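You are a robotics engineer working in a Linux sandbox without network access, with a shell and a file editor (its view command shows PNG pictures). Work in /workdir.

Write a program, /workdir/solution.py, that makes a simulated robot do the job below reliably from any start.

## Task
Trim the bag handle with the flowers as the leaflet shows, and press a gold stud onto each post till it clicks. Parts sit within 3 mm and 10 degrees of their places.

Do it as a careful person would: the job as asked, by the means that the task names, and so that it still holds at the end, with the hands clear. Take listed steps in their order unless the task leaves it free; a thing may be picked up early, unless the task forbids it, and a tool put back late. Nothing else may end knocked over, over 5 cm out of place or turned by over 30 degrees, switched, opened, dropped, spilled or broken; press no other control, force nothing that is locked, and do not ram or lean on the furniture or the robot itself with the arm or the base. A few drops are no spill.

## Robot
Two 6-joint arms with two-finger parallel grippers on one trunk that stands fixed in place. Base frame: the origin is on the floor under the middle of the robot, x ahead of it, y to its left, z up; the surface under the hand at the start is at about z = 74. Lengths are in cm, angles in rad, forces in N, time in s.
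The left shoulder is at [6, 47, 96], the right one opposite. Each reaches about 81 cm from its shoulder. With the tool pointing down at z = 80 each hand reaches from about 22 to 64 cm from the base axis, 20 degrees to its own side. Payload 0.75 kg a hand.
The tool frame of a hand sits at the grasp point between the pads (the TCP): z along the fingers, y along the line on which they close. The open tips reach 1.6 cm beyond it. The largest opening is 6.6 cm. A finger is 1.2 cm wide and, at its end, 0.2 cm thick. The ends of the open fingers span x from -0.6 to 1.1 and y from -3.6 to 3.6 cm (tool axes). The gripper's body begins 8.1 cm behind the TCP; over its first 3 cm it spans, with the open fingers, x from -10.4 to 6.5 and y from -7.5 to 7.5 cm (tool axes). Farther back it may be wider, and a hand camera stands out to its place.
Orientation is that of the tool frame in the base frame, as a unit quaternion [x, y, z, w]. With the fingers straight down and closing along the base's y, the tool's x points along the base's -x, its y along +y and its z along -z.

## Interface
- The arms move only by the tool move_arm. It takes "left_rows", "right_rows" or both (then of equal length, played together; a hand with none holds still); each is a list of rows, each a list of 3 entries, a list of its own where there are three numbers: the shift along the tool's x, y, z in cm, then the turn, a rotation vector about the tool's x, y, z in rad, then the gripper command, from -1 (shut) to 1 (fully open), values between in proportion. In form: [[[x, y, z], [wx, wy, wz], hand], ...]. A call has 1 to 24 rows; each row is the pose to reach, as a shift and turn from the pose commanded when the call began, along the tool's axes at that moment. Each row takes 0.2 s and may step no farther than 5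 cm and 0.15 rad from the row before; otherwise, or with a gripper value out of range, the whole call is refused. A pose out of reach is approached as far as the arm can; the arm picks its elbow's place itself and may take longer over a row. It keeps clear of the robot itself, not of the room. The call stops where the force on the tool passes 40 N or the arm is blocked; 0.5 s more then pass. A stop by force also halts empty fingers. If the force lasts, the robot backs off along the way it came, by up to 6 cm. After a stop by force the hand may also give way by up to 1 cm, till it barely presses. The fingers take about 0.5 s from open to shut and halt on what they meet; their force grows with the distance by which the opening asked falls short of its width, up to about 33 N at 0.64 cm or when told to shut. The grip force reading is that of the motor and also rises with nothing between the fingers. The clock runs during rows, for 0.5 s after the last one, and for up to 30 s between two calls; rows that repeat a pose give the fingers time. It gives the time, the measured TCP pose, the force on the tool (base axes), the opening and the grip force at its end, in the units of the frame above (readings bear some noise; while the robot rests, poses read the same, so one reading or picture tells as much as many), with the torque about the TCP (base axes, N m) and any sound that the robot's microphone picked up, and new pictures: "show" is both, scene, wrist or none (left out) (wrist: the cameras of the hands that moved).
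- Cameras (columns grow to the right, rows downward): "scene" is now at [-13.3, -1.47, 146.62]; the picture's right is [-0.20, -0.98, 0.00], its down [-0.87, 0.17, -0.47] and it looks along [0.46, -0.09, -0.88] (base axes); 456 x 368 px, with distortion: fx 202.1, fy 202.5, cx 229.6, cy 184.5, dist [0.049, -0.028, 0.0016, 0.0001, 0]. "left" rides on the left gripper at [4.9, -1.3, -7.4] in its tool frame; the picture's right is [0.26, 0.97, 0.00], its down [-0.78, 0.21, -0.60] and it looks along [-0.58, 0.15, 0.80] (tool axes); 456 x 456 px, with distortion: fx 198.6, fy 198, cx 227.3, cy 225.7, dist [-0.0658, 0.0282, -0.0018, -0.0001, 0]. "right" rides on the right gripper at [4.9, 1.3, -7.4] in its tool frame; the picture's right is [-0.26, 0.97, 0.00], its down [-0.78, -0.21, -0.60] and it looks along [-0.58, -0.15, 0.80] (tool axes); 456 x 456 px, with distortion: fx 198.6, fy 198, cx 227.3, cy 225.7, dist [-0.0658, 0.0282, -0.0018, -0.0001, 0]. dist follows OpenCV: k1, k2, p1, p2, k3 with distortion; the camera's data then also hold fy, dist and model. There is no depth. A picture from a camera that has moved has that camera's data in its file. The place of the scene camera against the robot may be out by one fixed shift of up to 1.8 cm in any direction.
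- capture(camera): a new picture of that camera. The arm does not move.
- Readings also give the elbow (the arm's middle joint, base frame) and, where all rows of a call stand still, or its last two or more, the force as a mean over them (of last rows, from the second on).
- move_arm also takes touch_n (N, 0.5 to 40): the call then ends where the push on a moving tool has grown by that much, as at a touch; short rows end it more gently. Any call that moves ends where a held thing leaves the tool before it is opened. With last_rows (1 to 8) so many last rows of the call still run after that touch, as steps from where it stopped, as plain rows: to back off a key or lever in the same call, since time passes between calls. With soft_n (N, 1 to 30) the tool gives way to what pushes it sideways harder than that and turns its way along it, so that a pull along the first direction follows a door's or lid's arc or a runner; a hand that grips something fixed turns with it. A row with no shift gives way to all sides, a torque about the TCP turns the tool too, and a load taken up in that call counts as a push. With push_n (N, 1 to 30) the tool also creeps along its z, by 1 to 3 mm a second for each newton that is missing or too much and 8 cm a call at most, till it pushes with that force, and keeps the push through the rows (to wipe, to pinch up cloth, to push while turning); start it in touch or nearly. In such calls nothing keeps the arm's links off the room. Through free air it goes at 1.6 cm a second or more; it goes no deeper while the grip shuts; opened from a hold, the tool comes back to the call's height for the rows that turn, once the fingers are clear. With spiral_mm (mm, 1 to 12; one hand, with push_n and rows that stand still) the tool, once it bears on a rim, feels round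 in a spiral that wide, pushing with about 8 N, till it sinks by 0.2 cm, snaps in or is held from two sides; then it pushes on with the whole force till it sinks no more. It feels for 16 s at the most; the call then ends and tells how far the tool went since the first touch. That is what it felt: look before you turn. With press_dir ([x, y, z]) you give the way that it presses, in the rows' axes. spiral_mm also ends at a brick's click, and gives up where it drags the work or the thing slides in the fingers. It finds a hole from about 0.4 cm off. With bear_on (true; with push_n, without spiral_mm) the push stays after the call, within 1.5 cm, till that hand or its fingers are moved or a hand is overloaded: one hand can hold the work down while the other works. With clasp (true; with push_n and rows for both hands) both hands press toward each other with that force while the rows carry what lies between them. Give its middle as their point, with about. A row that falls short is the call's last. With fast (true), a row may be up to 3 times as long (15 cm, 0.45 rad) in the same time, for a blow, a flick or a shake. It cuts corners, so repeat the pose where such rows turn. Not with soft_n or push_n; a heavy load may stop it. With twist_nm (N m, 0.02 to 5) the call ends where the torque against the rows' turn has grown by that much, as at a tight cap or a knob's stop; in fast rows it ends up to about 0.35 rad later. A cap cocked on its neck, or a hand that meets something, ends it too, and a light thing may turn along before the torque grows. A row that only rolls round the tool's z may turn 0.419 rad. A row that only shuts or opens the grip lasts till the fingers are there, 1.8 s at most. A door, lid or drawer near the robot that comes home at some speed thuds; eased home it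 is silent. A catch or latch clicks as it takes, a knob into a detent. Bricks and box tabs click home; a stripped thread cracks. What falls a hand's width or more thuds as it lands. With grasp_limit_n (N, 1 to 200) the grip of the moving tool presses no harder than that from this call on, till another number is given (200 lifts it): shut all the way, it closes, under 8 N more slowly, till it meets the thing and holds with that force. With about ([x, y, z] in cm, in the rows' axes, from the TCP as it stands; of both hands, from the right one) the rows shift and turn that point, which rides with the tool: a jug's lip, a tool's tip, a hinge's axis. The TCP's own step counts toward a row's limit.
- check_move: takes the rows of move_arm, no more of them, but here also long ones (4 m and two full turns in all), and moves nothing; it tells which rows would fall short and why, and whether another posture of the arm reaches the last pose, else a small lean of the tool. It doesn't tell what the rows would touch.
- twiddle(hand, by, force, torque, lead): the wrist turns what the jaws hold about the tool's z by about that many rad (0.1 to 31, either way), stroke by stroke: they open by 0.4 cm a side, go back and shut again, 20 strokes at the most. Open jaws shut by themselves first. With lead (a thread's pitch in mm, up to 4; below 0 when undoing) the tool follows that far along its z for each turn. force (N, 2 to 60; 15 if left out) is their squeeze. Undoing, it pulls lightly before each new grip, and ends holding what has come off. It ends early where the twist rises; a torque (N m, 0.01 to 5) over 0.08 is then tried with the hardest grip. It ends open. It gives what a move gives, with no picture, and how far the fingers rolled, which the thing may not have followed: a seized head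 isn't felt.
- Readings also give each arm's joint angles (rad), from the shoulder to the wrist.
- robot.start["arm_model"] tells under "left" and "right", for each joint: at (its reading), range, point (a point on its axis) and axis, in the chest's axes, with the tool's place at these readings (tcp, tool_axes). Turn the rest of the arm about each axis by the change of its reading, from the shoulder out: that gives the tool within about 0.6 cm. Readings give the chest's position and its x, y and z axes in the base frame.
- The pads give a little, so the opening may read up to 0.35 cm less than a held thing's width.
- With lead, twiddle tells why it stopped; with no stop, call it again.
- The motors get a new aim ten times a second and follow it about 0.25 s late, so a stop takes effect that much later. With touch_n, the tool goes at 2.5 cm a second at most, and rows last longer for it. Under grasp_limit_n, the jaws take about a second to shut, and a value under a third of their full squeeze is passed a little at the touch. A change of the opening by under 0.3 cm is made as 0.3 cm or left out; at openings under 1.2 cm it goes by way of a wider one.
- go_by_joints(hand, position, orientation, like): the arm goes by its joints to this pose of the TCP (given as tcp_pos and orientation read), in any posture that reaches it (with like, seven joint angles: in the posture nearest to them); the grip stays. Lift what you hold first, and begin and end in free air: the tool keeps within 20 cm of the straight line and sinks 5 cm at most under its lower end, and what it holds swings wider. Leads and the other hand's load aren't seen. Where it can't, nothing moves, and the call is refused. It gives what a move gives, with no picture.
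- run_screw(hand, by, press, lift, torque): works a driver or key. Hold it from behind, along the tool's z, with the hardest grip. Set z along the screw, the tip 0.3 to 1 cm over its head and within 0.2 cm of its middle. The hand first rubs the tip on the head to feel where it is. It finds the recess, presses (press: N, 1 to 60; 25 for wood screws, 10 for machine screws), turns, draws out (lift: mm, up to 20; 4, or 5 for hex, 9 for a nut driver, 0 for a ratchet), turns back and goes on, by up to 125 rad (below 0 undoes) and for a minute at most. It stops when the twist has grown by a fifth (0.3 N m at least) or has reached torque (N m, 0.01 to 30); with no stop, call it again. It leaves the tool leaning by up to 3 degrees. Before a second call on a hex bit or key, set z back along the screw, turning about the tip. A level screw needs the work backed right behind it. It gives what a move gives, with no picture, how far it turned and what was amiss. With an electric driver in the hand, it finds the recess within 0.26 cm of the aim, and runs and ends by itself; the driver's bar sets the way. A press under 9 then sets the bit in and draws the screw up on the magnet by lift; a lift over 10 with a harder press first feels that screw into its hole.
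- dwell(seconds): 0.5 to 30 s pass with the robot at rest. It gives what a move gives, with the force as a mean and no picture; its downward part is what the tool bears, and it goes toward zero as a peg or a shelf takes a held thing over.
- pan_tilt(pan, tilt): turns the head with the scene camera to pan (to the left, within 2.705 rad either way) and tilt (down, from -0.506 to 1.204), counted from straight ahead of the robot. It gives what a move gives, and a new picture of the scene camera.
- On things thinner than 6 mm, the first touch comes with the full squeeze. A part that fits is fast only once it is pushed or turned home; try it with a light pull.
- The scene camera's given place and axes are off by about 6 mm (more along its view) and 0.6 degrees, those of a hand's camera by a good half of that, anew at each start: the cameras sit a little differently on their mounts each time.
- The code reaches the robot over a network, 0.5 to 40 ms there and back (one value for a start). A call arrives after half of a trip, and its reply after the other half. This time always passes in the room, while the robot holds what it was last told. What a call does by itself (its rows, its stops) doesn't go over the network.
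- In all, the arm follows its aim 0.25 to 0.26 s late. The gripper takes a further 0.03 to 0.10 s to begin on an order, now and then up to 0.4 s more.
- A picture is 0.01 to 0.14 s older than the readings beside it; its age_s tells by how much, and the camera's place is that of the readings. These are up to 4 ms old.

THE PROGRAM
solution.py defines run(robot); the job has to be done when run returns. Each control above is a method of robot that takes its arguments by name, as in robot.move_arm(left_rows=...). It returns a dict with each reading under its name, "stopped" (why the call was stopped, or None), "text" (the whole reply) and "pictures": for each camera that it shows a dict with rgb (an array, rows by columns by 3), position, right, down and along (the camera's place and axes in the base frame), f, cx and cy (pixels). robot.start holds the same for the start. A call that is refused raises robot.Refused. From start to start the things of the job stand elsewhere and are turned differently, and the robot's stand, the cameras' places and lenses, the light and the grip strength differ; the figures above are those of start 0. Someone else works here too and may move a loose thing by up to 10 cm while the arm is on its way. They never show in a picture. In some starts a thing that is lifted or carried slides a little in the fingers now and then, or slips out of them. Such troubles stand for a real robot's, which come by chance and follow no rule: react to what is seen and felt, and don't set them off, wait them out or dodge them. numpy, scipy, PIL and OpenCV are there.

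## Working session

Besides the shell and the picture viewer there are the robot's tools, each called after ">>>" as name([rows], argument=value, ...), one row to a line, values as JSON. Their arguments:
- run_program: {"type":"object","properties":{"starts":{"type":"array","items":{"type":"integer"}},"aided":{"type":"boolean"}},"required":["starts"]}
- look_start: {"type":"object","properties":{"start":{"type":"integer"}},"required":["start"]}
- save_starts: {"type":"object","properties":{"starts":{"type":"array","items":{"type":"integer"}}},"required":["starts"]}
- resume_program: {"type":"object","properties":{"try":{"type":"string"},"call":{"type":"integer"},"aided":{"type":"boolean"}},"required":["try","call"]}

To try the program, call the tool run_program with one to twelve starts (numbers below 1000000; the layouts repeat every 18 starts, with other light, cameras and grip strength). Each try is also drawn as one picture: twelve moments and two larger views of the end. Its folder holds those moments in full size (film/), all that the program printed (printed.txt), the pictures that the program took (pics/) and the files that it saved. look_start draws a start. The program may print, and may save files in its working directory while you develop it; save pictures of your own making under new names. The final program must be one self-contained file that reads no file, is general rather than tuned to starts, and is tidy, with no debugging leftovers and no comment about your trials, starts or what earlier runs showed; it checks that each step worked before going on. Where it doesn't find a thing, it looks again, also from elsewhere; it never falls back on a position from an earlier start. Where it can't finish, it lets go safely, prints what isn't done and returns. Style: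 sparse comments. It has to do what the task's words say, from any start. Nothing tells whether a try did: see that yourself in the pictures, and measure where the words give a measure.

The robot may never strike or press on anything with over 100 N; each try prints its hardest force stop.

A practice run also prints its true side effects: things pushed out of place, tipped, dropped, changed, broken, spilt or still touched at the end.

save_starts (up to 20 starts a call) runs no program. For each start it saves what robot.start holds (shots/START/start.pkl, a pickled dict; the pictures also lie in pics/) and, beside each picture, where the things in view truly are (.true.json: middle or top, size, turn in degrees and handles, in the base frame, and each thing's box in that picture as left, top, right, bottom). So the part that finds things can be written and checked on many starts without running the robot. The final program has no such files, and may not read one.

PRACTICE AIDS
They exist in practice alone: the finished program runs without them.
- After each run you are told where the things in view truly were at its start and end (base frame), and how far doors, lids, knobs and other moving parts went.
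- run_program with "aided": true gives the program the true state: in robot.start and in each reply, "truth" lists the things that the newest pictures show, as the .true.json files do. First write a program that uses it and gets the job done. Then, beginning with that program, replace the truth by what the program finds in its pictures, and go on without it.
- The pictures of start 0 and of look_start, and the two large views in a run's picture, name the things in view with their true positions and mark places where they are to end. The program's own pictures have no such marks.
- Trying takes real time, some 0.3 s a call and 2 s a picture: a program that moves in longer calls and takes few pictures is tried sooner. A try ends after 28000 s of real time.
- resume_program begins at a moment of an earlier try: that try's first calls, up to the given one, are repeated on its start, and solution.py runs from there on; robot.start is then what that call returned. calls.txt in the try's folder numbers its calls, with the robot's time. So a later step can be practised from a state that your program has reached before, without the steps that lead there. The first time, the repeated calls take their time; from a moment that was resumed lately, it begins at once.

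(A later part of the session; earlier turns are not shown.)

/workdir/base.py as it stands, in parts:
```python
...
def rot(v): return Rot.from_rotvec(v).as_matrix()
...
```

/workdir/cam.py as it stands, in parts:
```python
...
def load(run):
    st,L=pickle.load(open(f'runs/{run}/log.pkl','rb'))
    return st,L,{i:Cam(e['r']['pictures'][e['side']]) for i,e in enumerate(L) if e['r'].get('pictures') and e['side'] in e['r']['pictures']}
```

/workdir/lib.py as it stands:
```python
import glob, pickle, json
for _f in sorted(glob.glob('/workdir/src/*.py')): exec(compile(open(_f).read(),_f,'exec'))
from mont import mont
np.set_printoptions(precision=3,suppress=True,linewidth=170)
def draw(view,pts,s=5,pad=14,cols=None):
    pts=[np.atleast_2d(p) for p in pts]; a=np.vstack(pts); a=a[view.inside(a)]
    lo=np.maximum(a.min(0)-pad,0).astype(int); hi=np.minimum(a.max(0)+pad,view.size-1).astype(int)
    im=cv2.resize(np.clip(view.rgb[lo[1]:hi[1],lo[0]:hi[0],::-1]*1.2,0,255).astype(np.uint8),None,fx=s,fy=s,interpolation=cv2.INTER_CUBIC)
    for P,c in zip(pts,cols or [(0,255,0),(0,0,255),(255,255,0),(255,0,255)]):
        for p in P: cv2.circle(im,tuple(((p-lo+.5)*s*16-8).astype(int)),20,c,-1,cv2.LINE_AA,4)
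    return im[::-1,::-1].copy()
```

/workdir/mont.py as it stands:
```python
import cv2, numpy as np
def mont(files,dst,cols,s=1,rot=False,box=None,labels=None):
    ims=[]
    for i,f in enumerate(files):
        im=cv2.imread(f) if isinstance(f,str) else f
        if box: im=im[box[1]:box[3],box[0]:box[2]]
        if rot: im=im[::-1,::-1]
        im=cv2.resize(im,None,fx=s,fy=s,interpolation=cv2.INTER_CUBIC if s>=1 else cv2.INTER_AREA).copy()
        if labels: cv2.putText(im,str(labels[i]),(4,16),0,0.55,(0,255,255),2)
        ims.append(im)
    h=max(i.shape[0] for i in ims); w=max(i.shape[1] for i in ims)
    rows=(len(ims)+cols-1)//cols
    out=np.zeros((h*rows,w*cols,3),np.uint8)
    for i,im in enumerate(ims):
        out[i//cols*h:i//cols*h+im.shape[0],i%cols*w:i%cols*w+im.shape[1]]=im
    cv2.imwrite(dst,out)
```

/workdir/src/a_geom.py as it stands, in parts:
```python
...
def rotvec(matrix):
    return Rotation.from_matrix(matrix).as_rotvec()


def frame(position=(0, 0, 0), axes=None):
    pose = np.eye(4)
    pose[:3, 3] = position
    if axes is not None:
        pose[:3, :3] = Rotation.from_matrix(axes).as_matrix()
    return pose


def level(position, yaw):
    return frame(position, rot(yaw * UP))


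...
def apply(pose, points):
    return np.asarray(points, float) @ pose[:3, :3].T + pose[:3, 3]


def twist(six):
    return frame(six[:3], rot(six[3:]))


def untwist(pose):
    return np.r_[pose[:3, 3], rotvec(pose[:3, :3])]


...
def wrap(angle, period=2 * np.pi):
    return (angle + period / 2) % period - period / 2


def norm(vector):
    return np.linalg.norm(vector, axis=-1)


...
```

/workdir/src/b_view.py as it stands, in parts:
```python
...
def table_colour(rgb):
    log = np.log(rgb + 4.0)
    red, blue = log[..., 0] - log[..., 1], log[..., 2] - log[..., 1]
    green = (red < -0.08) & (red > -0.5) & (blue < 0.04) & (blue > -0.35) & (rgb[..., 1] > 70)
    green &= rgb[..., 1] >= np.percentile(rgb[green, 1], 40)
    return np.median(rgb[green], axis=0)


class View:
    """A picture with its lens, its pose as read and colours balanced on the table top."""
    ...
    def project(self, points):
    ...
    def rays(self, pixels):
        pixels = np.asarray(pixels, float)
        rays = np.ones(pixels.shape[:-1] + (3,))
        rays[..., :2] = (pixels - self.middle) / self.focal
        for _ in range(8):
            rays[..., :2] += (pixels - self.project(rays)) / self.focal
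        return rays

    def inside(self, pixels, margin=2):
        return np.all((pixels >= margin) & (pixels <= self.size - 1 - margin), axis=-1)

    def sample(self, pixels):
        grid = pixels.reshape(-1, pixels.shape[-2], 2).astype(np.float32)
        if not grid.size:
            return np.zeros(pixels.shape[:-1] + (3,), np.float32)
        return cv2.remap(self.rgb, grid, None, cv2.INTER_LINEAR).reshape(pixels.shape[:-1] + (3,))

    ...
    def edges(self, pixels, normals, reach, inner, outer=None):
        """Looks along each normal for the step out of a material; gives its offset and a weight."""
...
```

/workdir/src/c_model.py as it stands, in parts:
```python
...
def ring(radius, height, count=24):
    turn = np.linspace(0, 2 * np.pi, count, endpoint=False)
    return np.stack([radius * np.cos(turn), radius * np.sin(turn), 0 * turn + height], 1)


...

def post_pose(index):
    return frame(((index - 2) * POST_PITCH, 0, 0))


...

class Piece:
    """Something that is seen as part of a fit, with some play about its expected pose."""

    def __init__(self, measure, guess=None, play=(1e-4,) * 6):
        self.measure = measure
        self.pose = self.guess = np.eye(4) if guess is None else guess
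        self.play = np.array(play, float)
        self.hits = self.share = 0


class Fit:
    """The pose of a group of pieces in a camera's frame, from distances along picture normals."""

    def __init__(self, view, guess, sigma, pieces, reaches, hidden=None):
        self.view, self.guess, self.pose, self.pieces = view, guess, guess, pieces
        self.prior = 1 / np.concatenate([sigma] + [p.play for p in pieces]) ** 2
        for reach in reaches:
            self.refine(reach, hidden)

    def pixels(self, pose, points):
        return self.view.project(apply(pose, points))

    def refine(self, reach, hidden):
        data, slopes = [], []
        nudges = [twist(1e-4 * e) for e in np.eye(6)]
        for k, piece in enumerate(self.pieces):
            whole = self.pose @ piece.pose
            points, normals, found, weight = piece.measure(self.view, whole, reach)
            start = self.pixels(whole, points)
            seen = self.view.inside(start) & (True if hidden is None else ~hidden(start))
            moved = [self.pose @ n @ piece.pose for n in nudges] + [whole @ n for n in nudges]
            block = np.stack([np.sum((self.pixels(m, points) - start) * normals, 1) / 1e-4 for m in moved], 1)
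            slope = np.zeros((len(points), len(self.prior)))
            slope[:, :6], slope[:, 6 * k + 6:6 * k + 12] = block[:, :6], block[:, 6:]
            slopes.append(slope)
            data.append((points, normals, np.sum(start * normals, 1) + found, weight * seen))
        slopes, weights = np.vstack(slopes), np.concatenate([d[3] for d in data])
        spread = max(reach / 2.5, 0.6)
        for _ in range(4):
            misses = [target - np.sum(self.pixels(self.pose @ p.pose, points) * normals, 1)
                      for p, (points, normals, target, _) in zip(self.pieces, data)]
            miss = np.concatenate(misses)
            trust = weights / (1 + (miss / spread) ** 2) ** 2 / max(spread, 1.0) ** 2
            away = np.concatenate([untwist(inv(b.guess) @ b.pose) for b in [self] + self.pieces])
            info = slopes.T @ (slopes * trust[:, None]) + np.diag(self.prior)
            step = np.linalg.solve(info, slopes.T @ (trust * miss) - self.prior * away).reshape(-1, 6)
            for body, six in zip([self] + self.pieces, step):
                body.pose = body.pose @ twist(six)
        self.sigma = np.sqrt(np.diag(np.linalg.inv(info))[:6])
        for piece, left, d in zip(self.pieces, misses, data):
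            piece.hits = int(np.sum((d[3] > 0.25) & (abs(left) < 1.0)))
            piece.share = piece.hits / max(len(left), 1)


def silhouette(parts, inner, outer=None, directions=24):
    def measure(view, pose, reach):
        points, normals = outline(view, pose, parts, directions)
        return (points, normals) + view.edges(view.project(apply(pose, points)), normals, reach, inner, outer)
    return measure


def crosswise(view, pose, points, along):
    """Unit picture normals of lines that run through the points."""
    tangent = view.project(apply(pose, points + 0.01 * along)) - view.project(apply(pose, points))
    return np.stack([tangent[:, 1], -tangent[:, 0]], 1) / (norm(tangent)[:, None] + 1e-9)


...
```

```bash
cd /workdir && python3 - <<'E'
s=open('src/c_model.py').read()
old=s[s.index('class Fit:'):s.index('def silhouette')]
new='''class Fit:
    """The pose of a group of pieces, from distances along picture normals."""

    def __init__(self, view, guess, sigma, pieces, reaches):
        self.view, self.pieces = view, pieces
        self.pose = self.guess = inv(view.pose) @ guess
        self.prior = 1 / np.concatenate([sigma] + [p.play for p in pieces]) ** 2
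        for reach in reaches:
            self.refine(reach)
        self.place = view.pose @ self.pose

    def pixels(self, pose, points):
        return self.view.project(apply(pose, points))

    def refine(self, reach):
        data, slopes = [], []
        for k, piece in enumerate(self.pieces):
            whole = self.pose @ piece.pose
            points, normals, found, weight = piece.measure(self.view, whole, reach)
            start = self.pixels(whole, points)
            moved = [self.pose @ n @ piece.pose for n in NUDGES] + [whole @ n for n in NUDGES]
            block = np.stack([np.sum((self.pixels(m, points) - start) * normals, 1) / NUDGE for m in moved], 1)
            slope = np.zeros((len(points), len(self.prior)))
            slope[:, :6], slope[:, 6 * k + 6:6 * k + 12] = block[:, :6], block[:, 6:]
            slopes.append(slope)
            data.append((points, normals, np.sum(start * normals, 1) + found, weight * self.view.inside(start)))
        slopes, weights = np.vstack(slopes), np.concatenate([d[3] for d in data])
        spread = max(reach / 2.5, 0.6)
        for _ in range(4):
            misses = [target - np.sum(self.pixels(self.pose @ p.pose, points) * normals, 1)
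                      for p, (points, normals, target, _) in zip(self.pieces, data)]
            miss = np.concatenate(misses)
            trust = weights / (1 + (miss / spread) ** 2) ** 2 / max(spread, 1.0) ** 2
            away = np.concatenate([untwist(inv(b.guess) @ b.pose) for b in [self] + self.pieces])
            info = slopes.T @ (slopes * trust[:, None]) + np.diag(self.prior)
            step = np.linalg.solve(info, slopes.T @ (trust * miss) - self.prior * away).reshape(-1, 6)
            for body, six in zip([self] + self.pieces, step):
                body.pose = body.pose @ twist(six)
        self.sigma = np.sqrt(np.diag(np.linalg.inv(info))[:6])
        for piece, left, d in zip(self.pieces, misses, data):
            piece.hits = int(np.sum((d[3] > 0.25) & (abs(left) < 1.0)))
            piece.share = piece.hits / max(len(left), 1)


'''
s=s.replace(old,new)
s=s.replace('''class Piece:''','''NUDGE = 1e-4
NUDGES = [twist(NUDGE * e) for e in np.eye(6)]


class Piece:''')
s=s.replace('''def post_pose(index):''','''# Outline of the two open fingertips as x and z in the tool frame, for the finger beside and away from the camera.
OPEN = 6.6
FINGERS = {1: [(2.49, -2.48), (1.09, 1.56), (0.03, 1.65), (-0.07, -0.69)],
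           -1: [(2.01, -1.68), (1.05, 1.60), (0.03, 1.59), (-0.33, -0.57)]}


def post_pose(index):''')
s+='''

def finger_edges(view, pose, reach):
    near = np.sign(inv(pose)[1, 3])
    points, normals = [], []
    for side, corners in FINGERS.items():
        corners = np.insert(np.array(corners), 1, near * side * OPEN / 2, axis=1)
        middle = view.project(apply(pose, corners.mean(0)))
        for a, b in zip(corners, corners[1:]):
            along = (b - a) / norm(b - a)
            line = a + np.arange(0.2, norm(b - a) - 0.15, 0.15)[:, None] * along
            normal = crosswise(view, pose, line, along)
            points.append(line)
            normals.append(normal * np.sign((view.project(apply(pose, line)) - middle) @ normal[0])[:, None])
    points, normals = np.vstack(points), np.vstack(normals)
    return (points, normals) + view.edges(view.project(apply(pose, points)), normals, reach, 'black')
'''
open('src/c_model.py','w').write(s)
E
cat > t_fing.py <<'E'
from lib import *
ims=[]
for k in range(18):
    s=pickle.load(open(f'shots/{k}/start.pkl','rb'))
    for side in ('left','right'):
        p=s['pictures'][side]; v=View(p,table_colour(p['rgb'].astype(float)))
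        T=frame(s[side+'_tcp_pos'],Rotation.from_quat(s[side+'_orientation']).as_matrix())
        pc=Piece(finger_edges)
        f=Fit(v,T,[.4,.4,.5,.006,.006,.006],[pc],[24,16,10,6,4,3,2,2])
        print(k,side,untwist(inv(T)@f.place),f.sigma[:3],pc.hits,round(pc.share,2))
        pts,n,fo,w=finger_edges(v,f.pose,2); px=f.pixels(f.pose,pts)
        if k<6: ims.append(draw(v,[px[w>.3],px[w<=.3]] ,s=3))
mont(ims,'v/a.png',3)
E
python3 t_fing.py
```

```text
0 left [ 0.502 -0.46  -0.145  0.004 -0.001 -0.006] [0.012 0.015 0.036] 68 0.8
0 right [-0.209 -0.156  0.675  0.001 -0.004 -0.001] [0.014 0.013 0.043] 83 0.98
1 left [-0.022 -0.035  0.26   0.004 -0.006 -0.005] [0.014 0.014 0.04 ] 83 0.98
1 right [-0.153  0.036  0.384 -0.003 -0.004  0.004] [0.014 0.013 0.041] 84 0.99
2 left [-0.52  -0.093  0.716  0.001 -0.006 -0.001] [0.014 0.013 0.042] 84 0.99
2 right [-0.252 -0.061  0.346  0.    -0.007 -0.001] [0.015 0.014 0.047] 84 0.99
3 left [-0.049  0.016  0.097  0.    -0.007  0.   ] [0.015 0.014 0.046] 81 0.95
3 right [-0.645 -0.371  0.294  0.001 -0.003 -0.001] [0.019 0.014 0.061] 59 0.69
4 left [-0.351  0.089  0.355  0.001 -0.007 -0.001] [0.016 0.014 0.051] 78 0.92
4 right [-0.015  0.072  0.153 -0.005 -0.     0.003] [0.013 0.013 0.038] 83 0.98
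5 left [-0.308 -0.161  0.67   0.007  0.002 -0.007] [0.014 0.014 0.04 ] 83 0.98
5 right [-0.404  0.061  0.512 -0.001 -0.007  0.001] [0.016 0.014 0.05 ] 81 0.95
6 left [-0.033 -0.069  0.282  0.003 -0.002 -0.002] [0.013 0.013 0.039] 84 0.99
6 right [-0.392 -0.22   0.537  0.004 -0.008 -0.004] [0.015 0.013 0.047] 81 0.95
7 left [ 0.292 -0.468  0.056  0.003  0.002 -0.002] [0.012 0.015 0.037] 72 0.85
7 right [ 0.215  0.154 -0.499 -0.004 -0.002  0.003] [0.013 0.014 0.039] 80 0.94
8 left [-0.448 -0.558 -0.008  0.002 -0.003 -0.003] [0.015 0.015 0.046] 65 0.76
8 right [-0.321  0.299  0.699 -0.002 -0.003 -0.   ] [0.014 0.014 0.043] 84 0.99
9 left [ 0.006 -0.202 -0.062  0.005 -0.001 -0.004] [0.013 0.014 0.038] 83 0.98
9 right [-0.083  0.023  0.228 -0.004 -0.003  0.004] [0.014 0.013 0.041] 84 0.99
10 left [-0.05  -0.289 -0.112  0.006  0.002 -0.003] [0.013 0.014 0.04 ] 85 1.0
10 right [-0.267 -0.015 -0.331  0.002 -0.005 -0.001] [0.016 0.014 0.052] 67 0.79
11 left [-0.265  0.493  0.906  0.    -0.003 -0.   ] [0.014 0.013 0.042] 83 0.98
11 right [-0.782 -0.352  1.1    0.002 -0.008 -0.002] [0.018 0.014 0.055] 79 0.93
12 left [-0.165  0.002 -0.093  0.001 -0.004  0.   ] [0.014 0.014 0.043] 80 0.94
12 right [-0.448 -0.003  0.257  0.004 -0.007 -0.004] [0.017 0.014 0.054] 75 0.88
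13 left [ 0.389 -0.539 -0.496  0.006  0.002 -0.008] [0.012 0.015 0.035] 72 0.85
13 right [-0.034 -0.14  -0.129 -0.    -0.006  0.   ] [0.014 0.013 0.041] 82 0.96
14 left [ 0.348 -0.198 -0.154  0.001  0.004 -0.   ] [0.012 0.013 0.035] 78 0.92
14 right [ 0.066  0.101 -0.219 -0.004 -0.003  0.004] [0.013 0.014 0.04 ] 82 0.96
15 left [-0.389 -0.224  0.274  0.002 -0.005 -0.   ] [0.014 0.014 0.043] 84 0.99
15 right [ 0.111 -0.138 -0.135  0.    -0.    -0.003] [0.014 0.014 0.044] 81 0.95
16 left [-0.403 -0.038  0.123  0.001 -0.007 -0.001] [0.016 0.015 0.053] 76 0.89
16 right [-0.003  0.129  0.18  -0.006  0.002  0.006] [0.012 0.013 0.036] 84 0.99
17 left [ 0.262  0.025 -0.789  0.003 -0.007 -0.004] [0.013 0.014 0.038] 81 0.95
17 right [ 0.16   0.196  0.476 -0.004  0.003  0.004] [0.013 0.013 0.039] 82 0.96
```

View /workdir/v/a.png

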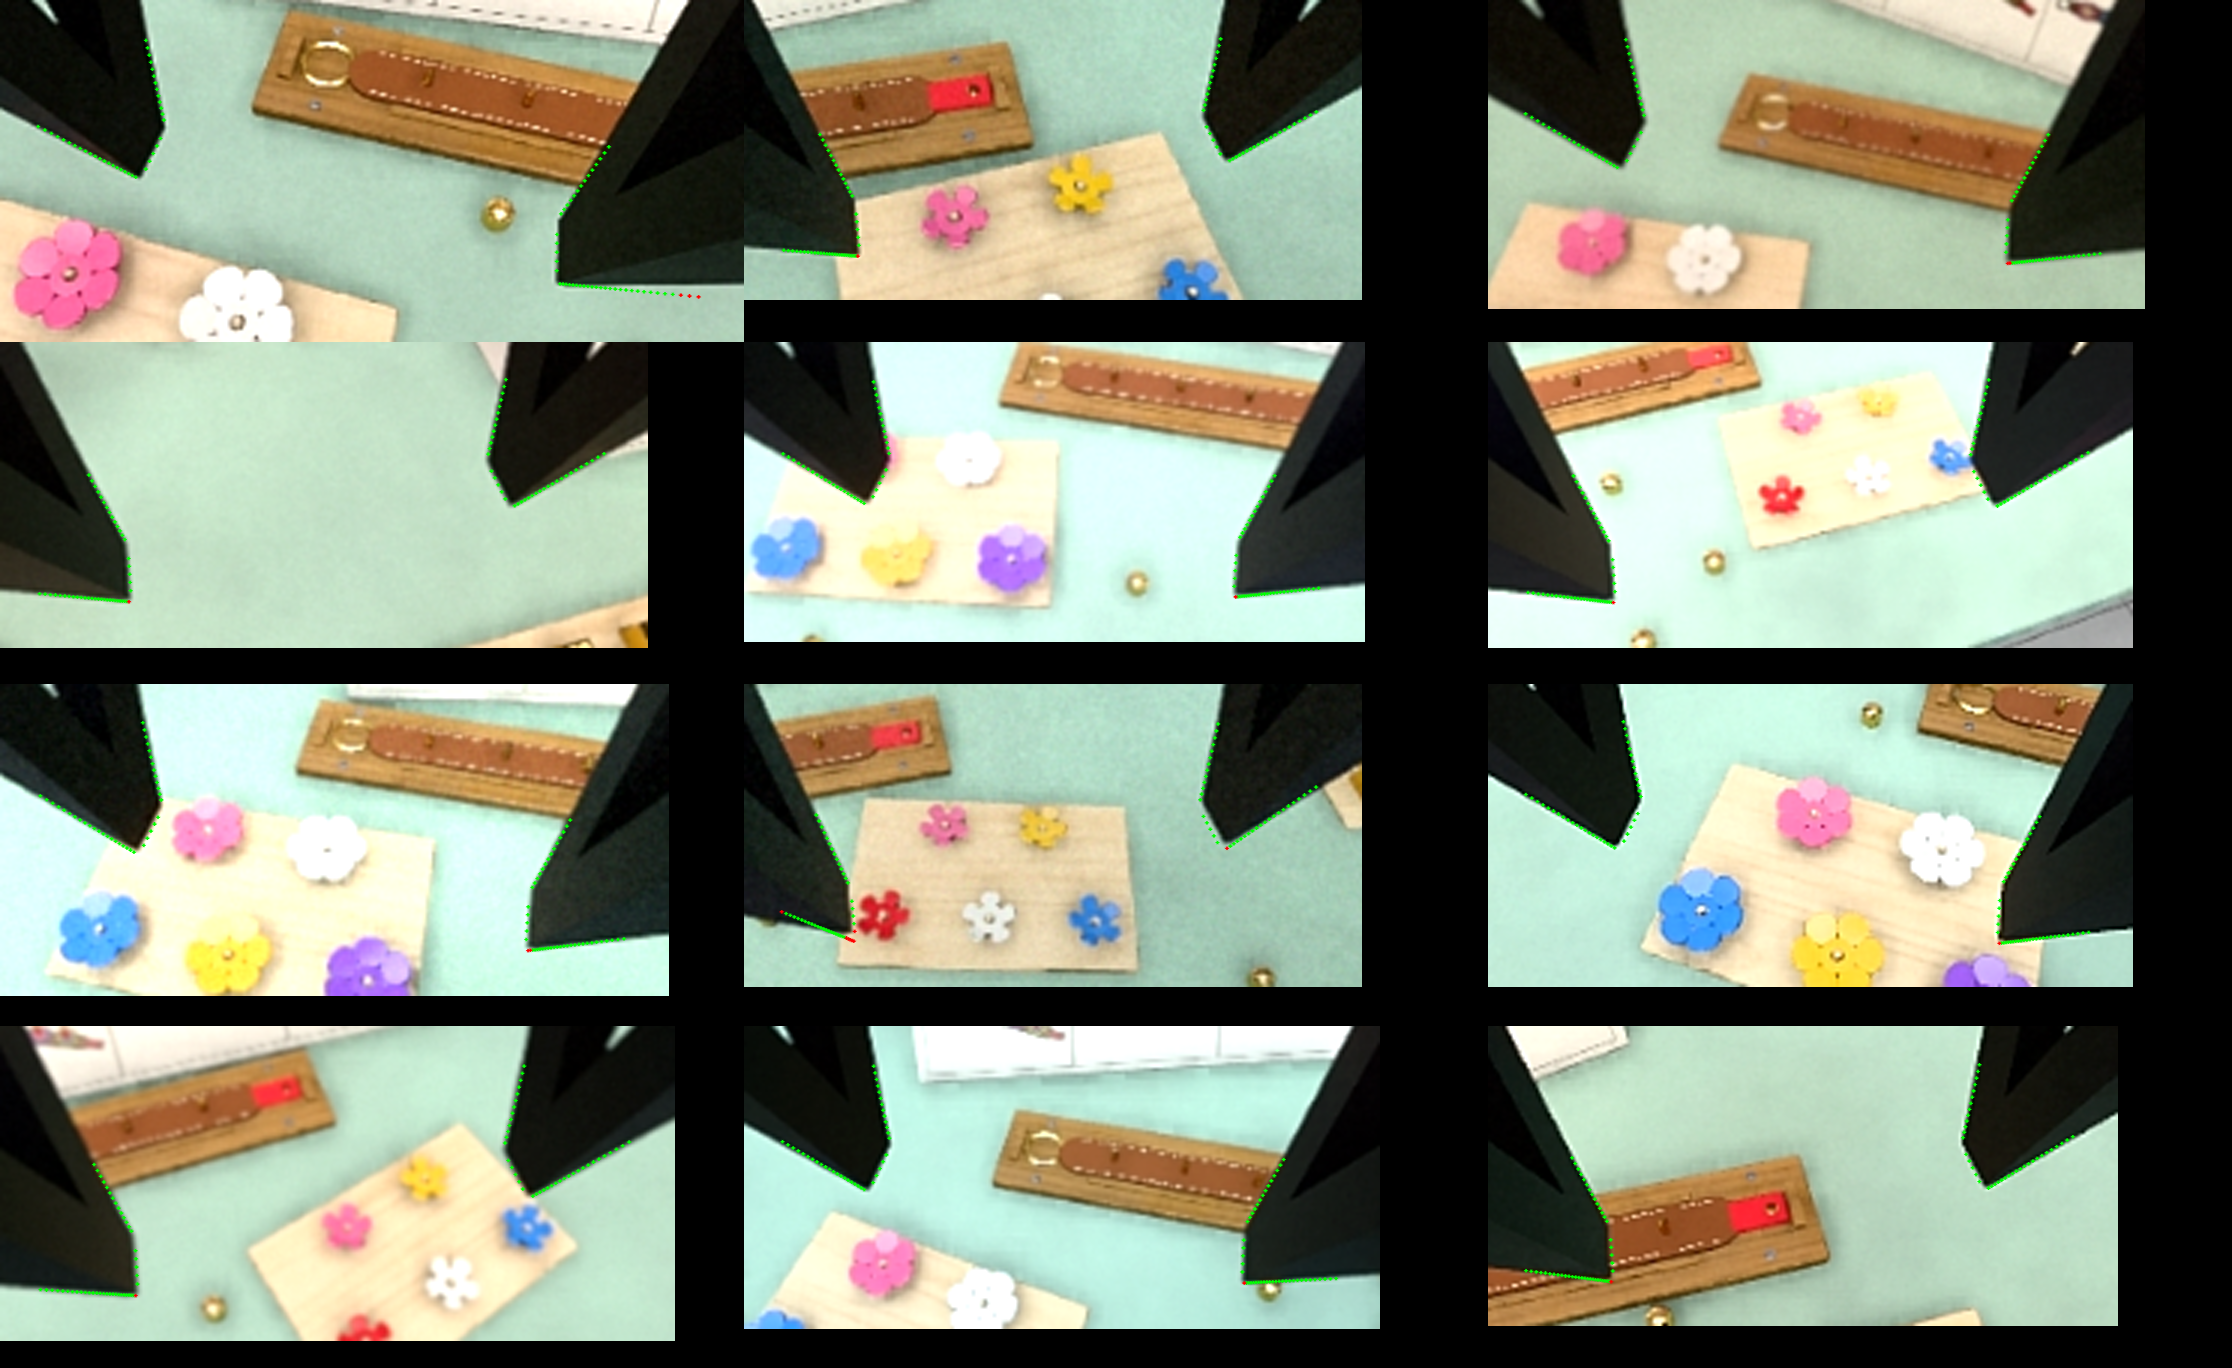

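```bash
cd /workdir && cat > t_fing2.py <<'E'
from lib import *
from scipy.optimize import least_squares
D=[]
for k in range(18):
    s=pickle.load(open(f'shots/{k}/start.pkl','rb'))
    for side in ('left','right'):
        p=s['pictures'][side]; v=View(p,table_colour(p['rgb'].astype(float)))
        T=frame(s[side+'_tcp_pos'],Rotation.from_quat(s[side+'_orientation']).as_matrix())
        f=Fit(v,T,[.4,.4,.5,.006,.006,.006],[Piece(finger_edges)],[24,16,10,6,4,3])
        pts,n,fo,w=finger_edges(v,f.pose,6); px=f.pixels(f.pose,pts)+fo[:,None]*n
        ids=[]
        for j,(sd,c) in enumerate(FINGERS.items()):
            c=np.array(c)
            for i in range(3): ids+= [(j,i)]*len(np.arange(0.2,norm(c[i+1]-c[i])-.15,.15))
        ids=np.array(ids); ok=w>.5
        r=v.rays(px[ok]); D.append((f.guess,untwist(inv(f.guess)@f.pose),r/norm(r)[:,None],ids[ok],np.sign(inv(f.pose)[1,3])))
C0=np.array([np.insert(np.array(c),1,sd*3.3,axis=1) for sd,c in FINGERS.items()])
def res(x,full=False):
    C=C0+x[:24].reshape(2,4,3); out=[]
    for i,(g,_,r,ids,near) in enumerate(D):
        six=x[24+6*i:30+6*i]; P=apply(g@twist(six),C*[1,near,1])
        N=np.cross(P[:,:-1],P[:,1:]); N/=norm(N)[...,None]
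        out.append(np.sum(r*N[ids[:,0],ids[:,1]],1)*230/(1 if full else 1.))
        if not full: out.append(six/[.3,.3,.4,.006,.006,.006])
    if full: return out
    sig=np.ones((2,4,3))*.5; sig[:,1:3,1]=.05
    return np.concatenate(out+[x[:24]/sig.ravel()])
x=np.r_[np.zeros(24),np.concatenate([d[1] for d in D])]
print(np.array([np.std(o) for o in res(x,True)]))
x=least_squares(res,x,loss='soft_l1',max_nfev=15).x
print(np.array([np.std(o) for o in res(x,True)]))
print(C0+x[:24].reshape(2,4,3)); S=x[24:].reshape(-1,6); print(S.mean(0),S.std(0))
E
time python3 t_fing2.py
```

```text
[0.741 0.285 0.353 0.326 0.34  0.366 0.438 1.091 0.439 0.293 0.357 0.524 0.299 0.398 0.532 0.471 0.709 0.354 0.372 0.311 0.397 0.661 0.235 0.479 0.415 0.485 0.542 0.35
 0.501 0.413 0.406 0.372 0.629 0.279 0.473 0.365]
[0.138 0.132 0.096 0.113 0.101 0.116 0.124 0.17  0.146 0.129 0.153 0.312 0.149 0.157 0.179 0.286 0.256 0.103 0.115 0.115 0.106 0.109 0.102 0.122 0.164 0.087 0.138 0.105
 0.109 0.136 0.114 0.149 0.403 0.195 0.196 0.157]
[[[ 1.869  4.91  -2.352]
  [ 1.092  3.298  1.409]
  [ 0.157  3.262  1.297]
  [-0.415  3.406 -0.595]]

 [[ 1.717 -4.304 -1.604]
  [ 0.907 -3.279  1.779]
  [-0.108 -3.28   1.776]
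  [-0.661 -3.329 -0.502]]]
[-0.019 -0.084  0.013  0.001  0.    -0.001] [0.297 0.215 0.396 0.002 0.001 0.003]
real	0m8.439s
user	0m10.034s
sys	0m0.200s
```

```bash
cd /workdir && python3 - <<'E'
s=open('t_fing2.py').read()
s=s.replace("return np.concatenate(out+[x[:24]/sig.ravel()])","return np.concatenate(out+[x[:24]/sig.ravel(),(C[0,1:3]*[1,-1,1]-C[1,1:3]).ravel()/.002,(C[:,1:3,2].ravel()-1.6)/.01,(abs(C[:,1:3,1]).ravel()-3.3)/.005])")
s=s.replace("loss='soft_l1',max_nfev=15","max_nfev=25")
open('t_fing2.py','w').write(s)
E
time python3 t_fing2.py
```

```text
[0.741 0.285 0.353 0.326 0.34  0.366 0.438 1.091 0.439 0.293 0.357 0.524 0.299 0.398 0.532 0.471 0.709 0.354 0.372 0.311 0.397 0.661 0.235 0.479 0.415 0.485 0.542 0.35
 0.501 0.413 0.406 0.372 0.629 0.279 0.473 0.365]
[0.169 0.143 0.109 0.123 0.118 0.124 0.142 0.203 0.152 0.139 0.162 0.316 0.163 0.172 0.202 0.282 0.262 0.121 0.127 0.129 0.117 0.129 0.116 0.143 0.171 0.101 0.133 0.124
 0.119 0.147 0.126 0.153 0.404 0.213 0.199 0.168]
[[[ 1.801  4.695 -2.113]
  [ 0.959  3.301  1.602]
  [-0.06   3.297  1.6  ]
  [-0.551  3.388 -0.578]]

 [[ 1.71  -4.165 -1.512]
  [ 0.957 -3.301  1.601]
  [-0.06  -3.298  1.6  ]
  [-0.555 -3.343 -0.517]]]
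[-0.021 -0.087  0.11   0.001 -0.    -0.001] [0.301 0.232 0.403 0.002 0.001 0.004]
real	0m9.719s
user	0m11.251s
sys	0m0.202s
```

```bash
cd /workdir && python3 - <<'E'
s=open('src/c_model.py').read()
a=s.index('# Outline of the two open'); b=s.index('def post_pose')
s=s[:a]+'''# Outlines of the open fingertips in the tool frame, with y toward the camera's side.
OPEN, TIP_X, TIP_Z = 6.6, (-0.06, 0.96), 1.6
FINGERS = np.array([[(1.80, 4.70, -2.11), (0.96, 3.3, 1.6), (-0.06, 3.3, 1.6), (-0.55, 3.39, -0.58)],
                    [(1.71, -4.17, -1.51), (0.96, -3.3, 1.6), (-0.06, -3.3, 1.6), (-0.55, -3.34, -0.52)]])


'''+s[b:]
s=s.replace('''    near = np.sign(inv(pose)[1, 3])
    points, normals = [], []
    for side, corners in FINGERS.items():
        corners = np.insert(np.array(corners), 1, near * side * OPEN / 2, axis=1)
''','''    points, normals = [], []
    for corners in FINGERS * (1, np.sign(inv(pose)[1, 3]), 1):
''')
open('src/c_model.py','w').write(s)
E
python3 t_fing.py | awk '{print}' | cut -c1-90 | head -40
cat > src/d_arm.py <<'E'


# ---------------------------------------------------------------- arms

JOINTS = [0, 1, 3, 4, 5, 6]
# How far a joint's command has to lead its reading, on average and more in the way it moves.
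SAG = np.array([0.0, -0.022, -0.010, 0.0, 0.0, 0.0])
STICK = np.array([0.003, 0.016, 0.005, 0.003, 0.004, 0.003])
TOOL_DOWN = frame(axes=np.diag([-1.0, 1.0, -1.0]))


def leaning(tilt):
    """A tool that points down, leans toward +x by the tilt and closes along y."""
    return frame(axes=rot([0, -tilt, 0])) @ TOOL_DOWN


def raised(pose, height):
    return frame(height * UP) @ pose


def between(start, goal, shift=2.5, turn=0.09):
    way, spin = goal[:3, 3] - start[:3, 3], rotvec(start[:3, :3].T @ goal[:3, :3])
    count = int(max(norm(way) / shift, norm(spin) / turn)) + 1
    return [frame(start[:3, 3] + way * k / count, start[:3, :3] @ rot(spin * k / count)) for k in range(1, count + 1)]


class Arm:
    def __init__(self, robot, side):
        self.robot, self.side = robot, side
        model = robot.start['arm_model'][side]
        chest = frame(robot.start['chest position'], np.array(robot.start['chest axes']).T)
        self.home = np.array(model['at'])[JOINTS]
        self.limits = np.array(model['range'])[JOINTS].T
        self.points = apply(chest, np.array(model['point'])[JOINTS])
        self.axes = np.array(model['axis'])[JOINTS] @ chest[:3, :3].T
        self.axes /= norm(self.axes)[:, None]
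        self.tool = chest @ frame(model['tcp'], np.array(model['tool_axes']).T)
        self.shoulder = self.points[1]
        self.lead, self.grip = SAG.copy(), 1.0
        self.note(robot.start)
        picture = robot.start['pictures'][side]
        self.table = table_colour(picture['rgb'].astype(float))
        self.mount = np.eye(4)
        view = self.view()
        fingers = Piece(finger_edges)
        fit = Fit(view, self.pose, [0.35, 0.3, 0.45] + [0.005] * 3, [fingers], [24, 16, 10, 6, 4, 3, 2, 2])
        self.mount = inv(view.pose) @ self.pose @ inv(fit.pose)

    def forward(self, angles):
        moved, points, axes = np.eye(4), [], []
        for point, axis, turn in zip(self.points, self.axes, rot(self.axes * (angles - self.home)[:, None])):
            points.append(apply(moved, point))
            axes.append(moved[:3, :3] @ axis)
            step = np.eye(4)
            step[:3, :3], step[:3, 3] = turn, point - turn @ point
            moved = moved @ step
        pose = moved @ self.tool
        return pose, np.hstack([np.cross(axes, pose[:3, 3] - points), 20 * np.array(axes)]).T

    def solve(self, goal, angles):
        """Joint angles for a pose, or None where there are none."""
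        for _ in range(30):
            pose, slopes = self.forward(angles)
            miss = np.r_[goal[:3, 3] - pose[:3, 3], 20 * rotvec(goal[:3, :3] @ pose[:3, :3].T)]
            if norm(miss) < 1e-3:
                return angles
            step = np.linalg.solve(slopes.T @ slopes + 0.01 * np.eye(6), slopes.T @ miss)
            angles = angles + step * min(1, 0.4 / abs(step).max())
        return None

    def note(self, reply):
        self.reply = reply
        self.pose = frame(reply[self.side + '_tcp_pos'], Rotation.from_quat(reply[self.side + '_orientation']).as_matrix())
        self.opening = reply[self.side + '_opening']
        read = np.array(reply[self.side + '_joint angles'])[JOINTS]
        exact = self.solve(self.pose, read)
        self.angles = read if exact is None else exact

    def view(self):
        picture = (self.reply.get('pictures') or {}).get(self.side)
        if picture is None:
            picture = self.robot.capture(camera=self.side)['pictures'][self.side]
        view = View(picture, self.table)
        view.pose = view.pose @ self.mount
        return view

    def send(self, commands, grip=None, **options):
        """Plays commanded joint angles as rows."""
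        self.grip = self.grip if grip is None else grip
        origin = inv(self.forward(self.angles + self.lead)[0])
        rows = [untwist(origin @ self.forward(command)[0]).tolist() for command in commands]
        rows = [[row[:3], row[3:], float(self.grip)] for row in rows]
        self.note(self.robot.move_arm(**{self.side + '_rows': rows}, **options))
        self.lead = np.zeros(6) if self.reply['stopped'] else commands[-1] - self.angles
        return self.reply

    def move(self, *goals, grip=None, shift=2.5, rest=0, **options):
        """Goes along straight lines through the goals, leading each joint by its friction."""
        start, angles, lead, commands = self.pose, self.angles, self.lead, []
        for goal in goals:
            for pose in between(start, goal, shift):
                after = self.solve(pose, angles)
                if after is None:
                    raise Trouble('a pose is out of reach')
                lead = np.clip(lead + 10 * (after - angles), SAG - STICK, SAG + STICK)
                angles = after
                commands.append(angles + lead)
            start = goal
        commands += commands[-1:] * rest
        while commands:
            now, commands = commands[:24], commands[24:]
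            self.send(now, grip, **({**options, 'show': 'none'} if commands else options))
            if self.reply['stopped']:
                break
        return self.reply

    def fingers(self, opening, **options):
        return self.send([self.angles + self.lead] * 3, 2 * opening / OPEN - 1, **options)


class Trouble(Exception):
    pass
E
```

```text
0 left [ 0.619 -0.465 -0.173  0.002  0.004 -0.   ] [0.01  0.014 0.03 ] 81 1.0
0 right [-0.11  -0.149  0.629  0.002  0.003 -0.004] [0.013 0.014 0.037] 81 1.0
1 left [ 0.079 -0.048  0.21   0.001 -0.001 -0.002] [0.012 0.013 0.034] 80 0.99
1 right [-0.053  0.047  0.338 -0.001  0.002  0.001] [0.012 0.013 0.034] 81 1.0
2 left [-0.423 -0.102  0.661 -0.001  0.001  0.002] [0.013 0.013 0.037] 81 1.0
2 right [-0.152 -0.056  0.269  0.002  0.002 -0.003] [0.012 0.013 0.035] 81 1.0
3 left [ 0.045  0.01   0.027 -0.     0.002  0.002] [0.012 0.013 0.033] 81 1.0
3 right [-0.55  -0.368  0.095  0.001 -0.002 -0.   ] [0.014 0.013 0.036] 81 1.0
4 left [-0.245  0.086  0.254 -0.001  0.001  0.002] [0.012 0.013 0.035] 81 1.0
4 right [ 0.09   0.083  0.11  -0.001  0.004  0.001] [0.011 0.013 0.034] 81 1.0
5 left [-0.199 -0.174  0.632  0.003  0.003 -0.003] [0.012 0.014 0.036] 81 1.0
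5 right [-0.308  0.073  0.436  0.     0.001 -0.001] [0.013 0.014 0.036] 80 0.99
6 left [ 0.07  -0.076  0.23   0.001  0.003  0.   ] [0.012 0.013 0.035] 80 0.99
6 right [-0.301 -0.215  0.461  0.003  0.002 -0.005] [0.013 0.013 0.037] 80 0.99
7 left [ 0.405 -0.475  0.021 -0.     0.005  0.004] [0.011 0.014 0.032] 81 1.0
7 right [ 0.319  0.175 -0.532  0.001  0.002 -0.   ] [0.01  0.013 0.03 ] 80 0.99
8 left [-0.335 -0.58  -0.122  0.005  0.001 -0.005] [0.012 0.013 0.032] 80 0.99
8 right [-0.215  0.312  0.647  0.002 -0.    -0.005] [0.012 0.014 0.036] 81 1.0
9 left [ 0.109 -0.214 -0.105  0.001  0.003 -0.001] [0.011 0.013 0.032] 81 1.0
9 right [ 0.019  0.035  0.178 -0.001  0.002  0.001] [0.012 0.013 0.034] 81 1.0
10 left [ 0.061 -0.302 -0.164  0.001  0.004  0.001] [0.011 0.013 0.031] 81 1.0
10 right [-0.157 -0.011 -0.495  0.004 -0.003 -0.005] [0.011 0.013 0.031] 81 1.0
11 left [-0.164  0.489  0.864 -0.001  0.002  0.002] [0.013 0.013 0.038] 81 1.0
11 right [-0.695 -0.35   1.008  0.001  0.001 -0.002] [0.014 0.013 0.039] 81 1.0
12 left [-0.069 -0.012 -0.13  -0.002  0.002  0.004] [0.011 0.013 0.033] 80 0.99
12 right [-0.345 -0.006  0.118  0.005  0.001 -0.008] [0.012 0.013 0.034] 81 1.0
13 left [ 0.512 -0.553 -0.52   0.002  0.004 -0.002] [0.009 0.013 0.028] 79 0.98
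13 right [ 0.064 -0.129 -0.178  0.001  0.001 -0.002] [0.011 0.013 0.032] 81 1.0
14 left [ 0.481 -0.208 -0.18  -0.003  0.003  0.007] [0.01  0.013 0.031] 81 1.0
14 right [ 0.173  0.119 -0.259 -0.001 -0.001  0.001] [0.011 0.013 0.031] 81 1.0
15 left [-0.296 -0.234  0.231 -0.001  0.002  0.003] [0.012 0.014 0.034] 81 1.0
15 right [ 0.221 -0.126 -0.187  0.004  0.004 -0.006] [0.011 0.013 0.032] 81 1.0
16 left [-0.302 -0.048 -0.011 -0.     0.002  0.001] [0.012 0.013 0.033] 78 0.96
16 right [ 0.113  0.141  0.128 -0.002  0.002  0.003] [0.012 0.014 0.035] 81 1.0
17 left [ 0.358  0.012 -0.844  0.003  0.003 -0.003] [0.01  0.013 0.028] 80 0.99
17 right [ 0.274  0.211  0.446  0.001  0.005 -0.002] [0.011 0.014 0.034] 81 1.0
```

```bash
cd /workdir && cat > src/e_find.py <<'E'


# ---------------------------------------------------------------- finding things

TABLE = 74.0
REST = {'large': 75.4, 'small': 75.4, 'stud': TABLE}
MIDDLE = {'large': 0.45, 'small': 0.4, 'stud': 0.68}
RADIUS = {'large': 2.5, 'small': 1.75, 'stud': 0.75}


def on_plane(view, pixels, height):
    rays = view.rays(pixels) @ view.pose[:3, :3].T
    return view.pose[:3, 3] + rays * ((height - view.pose[2, 3]) / np.minimum(rays[..., 2], -1e-3))[..., None]


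def seen_at(view, points):
    return view.project(apply(inv(view.pose), points))


def spots(view, kind, colour, foot):
    """Places of the colour blobs that are about as large as the part would look there."""
    mask = (view.like(colour, view.rgb) > 0.5).astype(np.uint8)
    count, labels, stats, centres = cv2.connectedComponentsWithStats(cv2.morphologyEx(mask, cv2.MORPH_CLOSE, np.ones((2, 2))))
    found = []
    for k in range(1, count):
        if stats[k, 4] < 4:
            continue
        place = on_plane(view, centres[k] - 0.5, foot + MIDDLE[kind]) - MIDDLE[kind] * UP
        hull = cv2.convexHull(seen_at(view, SHAPES[kind].reshape(-1, 3) + place).astype(np.float32))
        ratio = stats[k, 4] / (cv2.contourArea(hull) + 1e-6)
        if 0.3 < ratio < 1.7:
            found.append(place)
    return found


def petal_turn(view, kind, colour, pose):
    """The turn about its own axis at which a flower at this pose has a petal."""
    rims = np.array([ring(share * RADIUS[kind], 0.65 * share, 120) for share in (0.7, 0.8, 0.9, 1.0)])
    like = view.like(colour, view.sample(seen_at(view, apply(pose, rims)))).sum(0)
    return np.angle(like @ np.exp(2j * np.pi * PETALS[kind] * np.arange(120) / 120)) / PETALS[kind]


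def fit_part(view, kind, colour, guess, sigma, reaches=(8, 6, 4, 3, 2, 2), spin=0.0):
    piece = Piece(silhouette(SHAPES[kind], colour, directions=48 if kind == 'stud' else 24), level((0, 0, 0), spin))
    fit = Fit(view, guess, sigma, [piece], reaches)
    fit.share = piece.share
    return fit


def fit_handle(view, guess, sigma, reaches):
    pieces = [Piece(jig_edges, play=(0.15, 0.1, 0.02, 0.002, 0.001, 0.004)), Piece(stitches)]
    return Fit(view, guess, sigma, pieces, reaches)


PAD = np.array([(1.45, 0, -0.55), (0.96, 0, 1.6), (-0.06, 0, 1.6), (-0.55, 0, -0.55)])


def holding(tilt, low, high):
    """The tool's pose about a part's foot, with the pads reaching down to low and centred on it at high."""
    pad = apply(leaning(tilt), PAD)
    lift = low - pad[:, 2].min()
    a, b = pad[:-1] + lift * UP, pad[1:] + lift * UP
    cut = (a[:, 2] > high) != (b[:, 2] > high)
    across = a[cut, 0] + (high - a[cut, 2]) * (b - a)[cut, 0] / (b - a)[cut, 2]
    return frame((-across.mean(), 0, lift)) @ leaning(tilt)
E
mkdir -p dev && cat > dev/hooks.py <<'E'


# DEV
import pickle as _pickle
np.set_printoptions(precision=2, suppress=True, linewidth=170)
LOG = []
FITS = []


class Spy:
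    def __init__(self, robot):
        self._r = robot
        self.start, self.Refused = robot.start, robot.Refused
        self.truth = robot.start.get('truth')

    def __getattr__(self, name):
        def call(**kw):
            r = getattr(self._r, name)(**kw)
            LOG.append((name, kw, r))
            if r.get('truth'):
                self.truth = r['truth']
            return r
        return call


def things(robot, name):
    t = robot.truth
    t = t['things'] if isinstance(t, dict) else t
    return [x for x in t if x['name'] == name]


def nearest(robot, name, p):
    t = things(robot, name)
    if not t:
        return None
    x = min(t, key=lambda x: norm(np.array(x['centre'][:2]) - p[:2]))
    return x['foot_top_z'], x['centre'][:2], x['yaw'], x['tilt']


def dump(robot):
    _pickle.dump((robot.start, LOG), open('log.pkl', 'wb'))
E
cat > dev/exp1.py <<'E'


def approach(arm, kind, colour, place, heading, hold, spin, heights):
    for i, h in enumerate(heights):
        arm.move(raised(place @ hold, h), show='wrist')
        view = arm.view()
        if i == 0:
            found = spots(view, kind, colour, place[2, 3])
            p = min(found, key=lambda f: norm(f - place[:3, 3]))
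            place = level(p, heading)
            if kind != 'stud':
                t = petal_turn(view, kind, colour, place) - spin
                place = place @ level((0, 0, 0), wrap(t, 2 * np.pi / PETALS[kind]))
        s = 1 if i == 0 else 0.4
        fit = fit_part(view, kind, colour, place, [s, s, s, .04, .04, .15 if kind != 'stud' else 1e-4], (8, 8, 6, 4, 3, 2, 2), spin)
        place = fit.place
        print(len(LOG), 'h', h, 'share %.2f' % fit.share, 'place', place[:3, 3], 'rot', np.degrees(rotvec(place[:3, :3])), 'miss', untwist(inv(place) @ arm.pose @ inv(hold)) * [1, 1, 1, 57, 57, 57], 'sig', fit.sigma * [1, 1, 1, 57, 57, 57])
    return place


def run(robot):
    robot = Spy(robot)
    try:
        L, R = Arm(robot, 'left'), Arm(robot, 'right')
        H = things(robot, 'bag handle')[0]
        handle = level((H['centre'][0], H['centre'][1] - .6, 75.37), -np.pi / 2)
        large, small, studs = things(robot, 'large flower'), things(robot, 'small flower'), things(robot, 'press stud')
        R.move(frame((30, -38, 104)) @ TOOL_DOWN)
        tilt = .5
        for n, (kind, colour, t, name) in enumerate([('large', 'pink', large[0], 'large flower'), ('large', 'blue', large[1], 'large flower'), ('stud', 'gold', studs[1], 'press stud')]):
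            print('=====', kind, colour, t['centre'], t['yaw'])
            index = [0, 1, 0][n]
            put = -np.pi / 6
            spin = 0.0
            hold = holding(tilt, .15, .55) if kind != 'stud' else holding(tilt, .35, .5)
            place = level(t['centre'][:2] + [t['foot_top_z'][0]], -.6)
            L.move(raised(place @ hold, 10))
            place = approach(L, kind, colour, place, -.6, hold, spin, [7, 3, 1.2, 0.3, 0])
            r = L.fingers(0, grasp_limit_n=20 if kind != 'stud' else 200, show='wrist')
            print(r['text'][:700])
            grip = inv(L.pose) @ place
            L.move(raised(L.pose, 3), shift=1, show='wrist')
            print('opening', L.opening, nearest(robot, name, place[:3, 3]))
            f = fit_part(L.view(), kind, colour, L.pose @ grip, [.3, .2, .3, .05, .08, .1 if kind != 'stud' else 1e-4], spin=spin)
            grip = inv(L.pose) @ f.place
            print('held', f.share, untwist(hold @ grip) * [1, 1, 1, 57, 57, 57], f.sigma * [1, 1, 1, 57, 57, 57])
            seat = post_pose(index) @ level((0, 0, 0), put + np.pi / 2)
            L.move(raised(L.pose, 4))
            for i, h in enumerate([6, 3.2, 2.2, 1.7]):
                L.move(raised(handle @ seat @ inv(grip), h), show='wrist')
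                v = L.view()
                hf = fit_handle(v, handle, [1, 1, 1, .04, .04, .04], [40, 30, 20, 12, 8, 8, 5, 3, 2, 2, 2] if i == 0 else [12, 8, 5, 3, 2, 2])
                handle = hf.place
                f = fit_part(v, kind, colour, L.pose @ grip, [.2, .1, .2, .03, .05, .05 if kind != 'stud' else 1e-4], (4, 3, 2, 2), spin=spin)
                grip = inv(L.pose) @ f.place
                print(len(LOG), h, 'handle', handle[:3, 3], np.degrees(rotvec(handle[:3, :3])), [p.hits for p in hf.pieces], 'grip', untwist(hold @ grip) * [1, 1, 1, 57, 57, 57], '%.2f' % f.share)
                print('    rel', untwist(inv(handle @ post_pose(index)) @ f.place) * [1, 1, 1, 57, 57, 57], nearest(robot, name, f.place[:3, 3]), nearest(robot, 'bag handle', f.place[:3, 3]))
            for h in [1.0, .3]:
                r = L.move(raised(handle @ seat @ inv(grip), h), shift=.4, show='wrist')
                v = L.view()
                hf = fit_handle(v, handle, [1, 1, 1, .04, .04, .04], [8, 5, 3, 2, 2])
                handle = hf.place
                f = fit_part(v, kind, colour, L.pose @ grip, [.2, .1, .2, .03, .05, .05 if kind != 'stud' else 1e-4], (8, 6, 4, 3, 2, 2), spin=spin)
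                print(len(LOG), h, '    rel', untwist(inv(handle @ post_pose(index)) @ f.place) * [1, 1, 1, 57, 57, 57], nearest(robot, name, f.place[:3, 3]), r['left_wrist_force'], r['stopped'])
            if kind == 'stud':
                down = inv(L.forward(L.angles + L.lead)[0])[:3, :3] @ -UP
                r = L.send([L.angles + L.lead] * 3, push_n=25, spiral_mm=5, press_dir=down.tolist(), show='wrist')
                print(r['text'][:1200], nearest(robot, name, f.place[:3, 3]))
            L.fingers(L.opening + 1.0, show='wrist')
            L.move(raised(L.pose, 4), show='wrist')
            print('end', nearest(robot, name, f.place[:3, 3]))
            L.move(raised(L.pose, 4), grip=1.0)
    finally:
        dump(robot)
E
cat > mk.sh <<'E'
#!/bin/bash
cd /workdir; cat src/*.py "$@" > solution.py; python3 -m py_compile solution.py
E
chmod +x mk.sh; ./mk.sh dev/hooks.py dev/exp1.py
```

```text
(no output)
```

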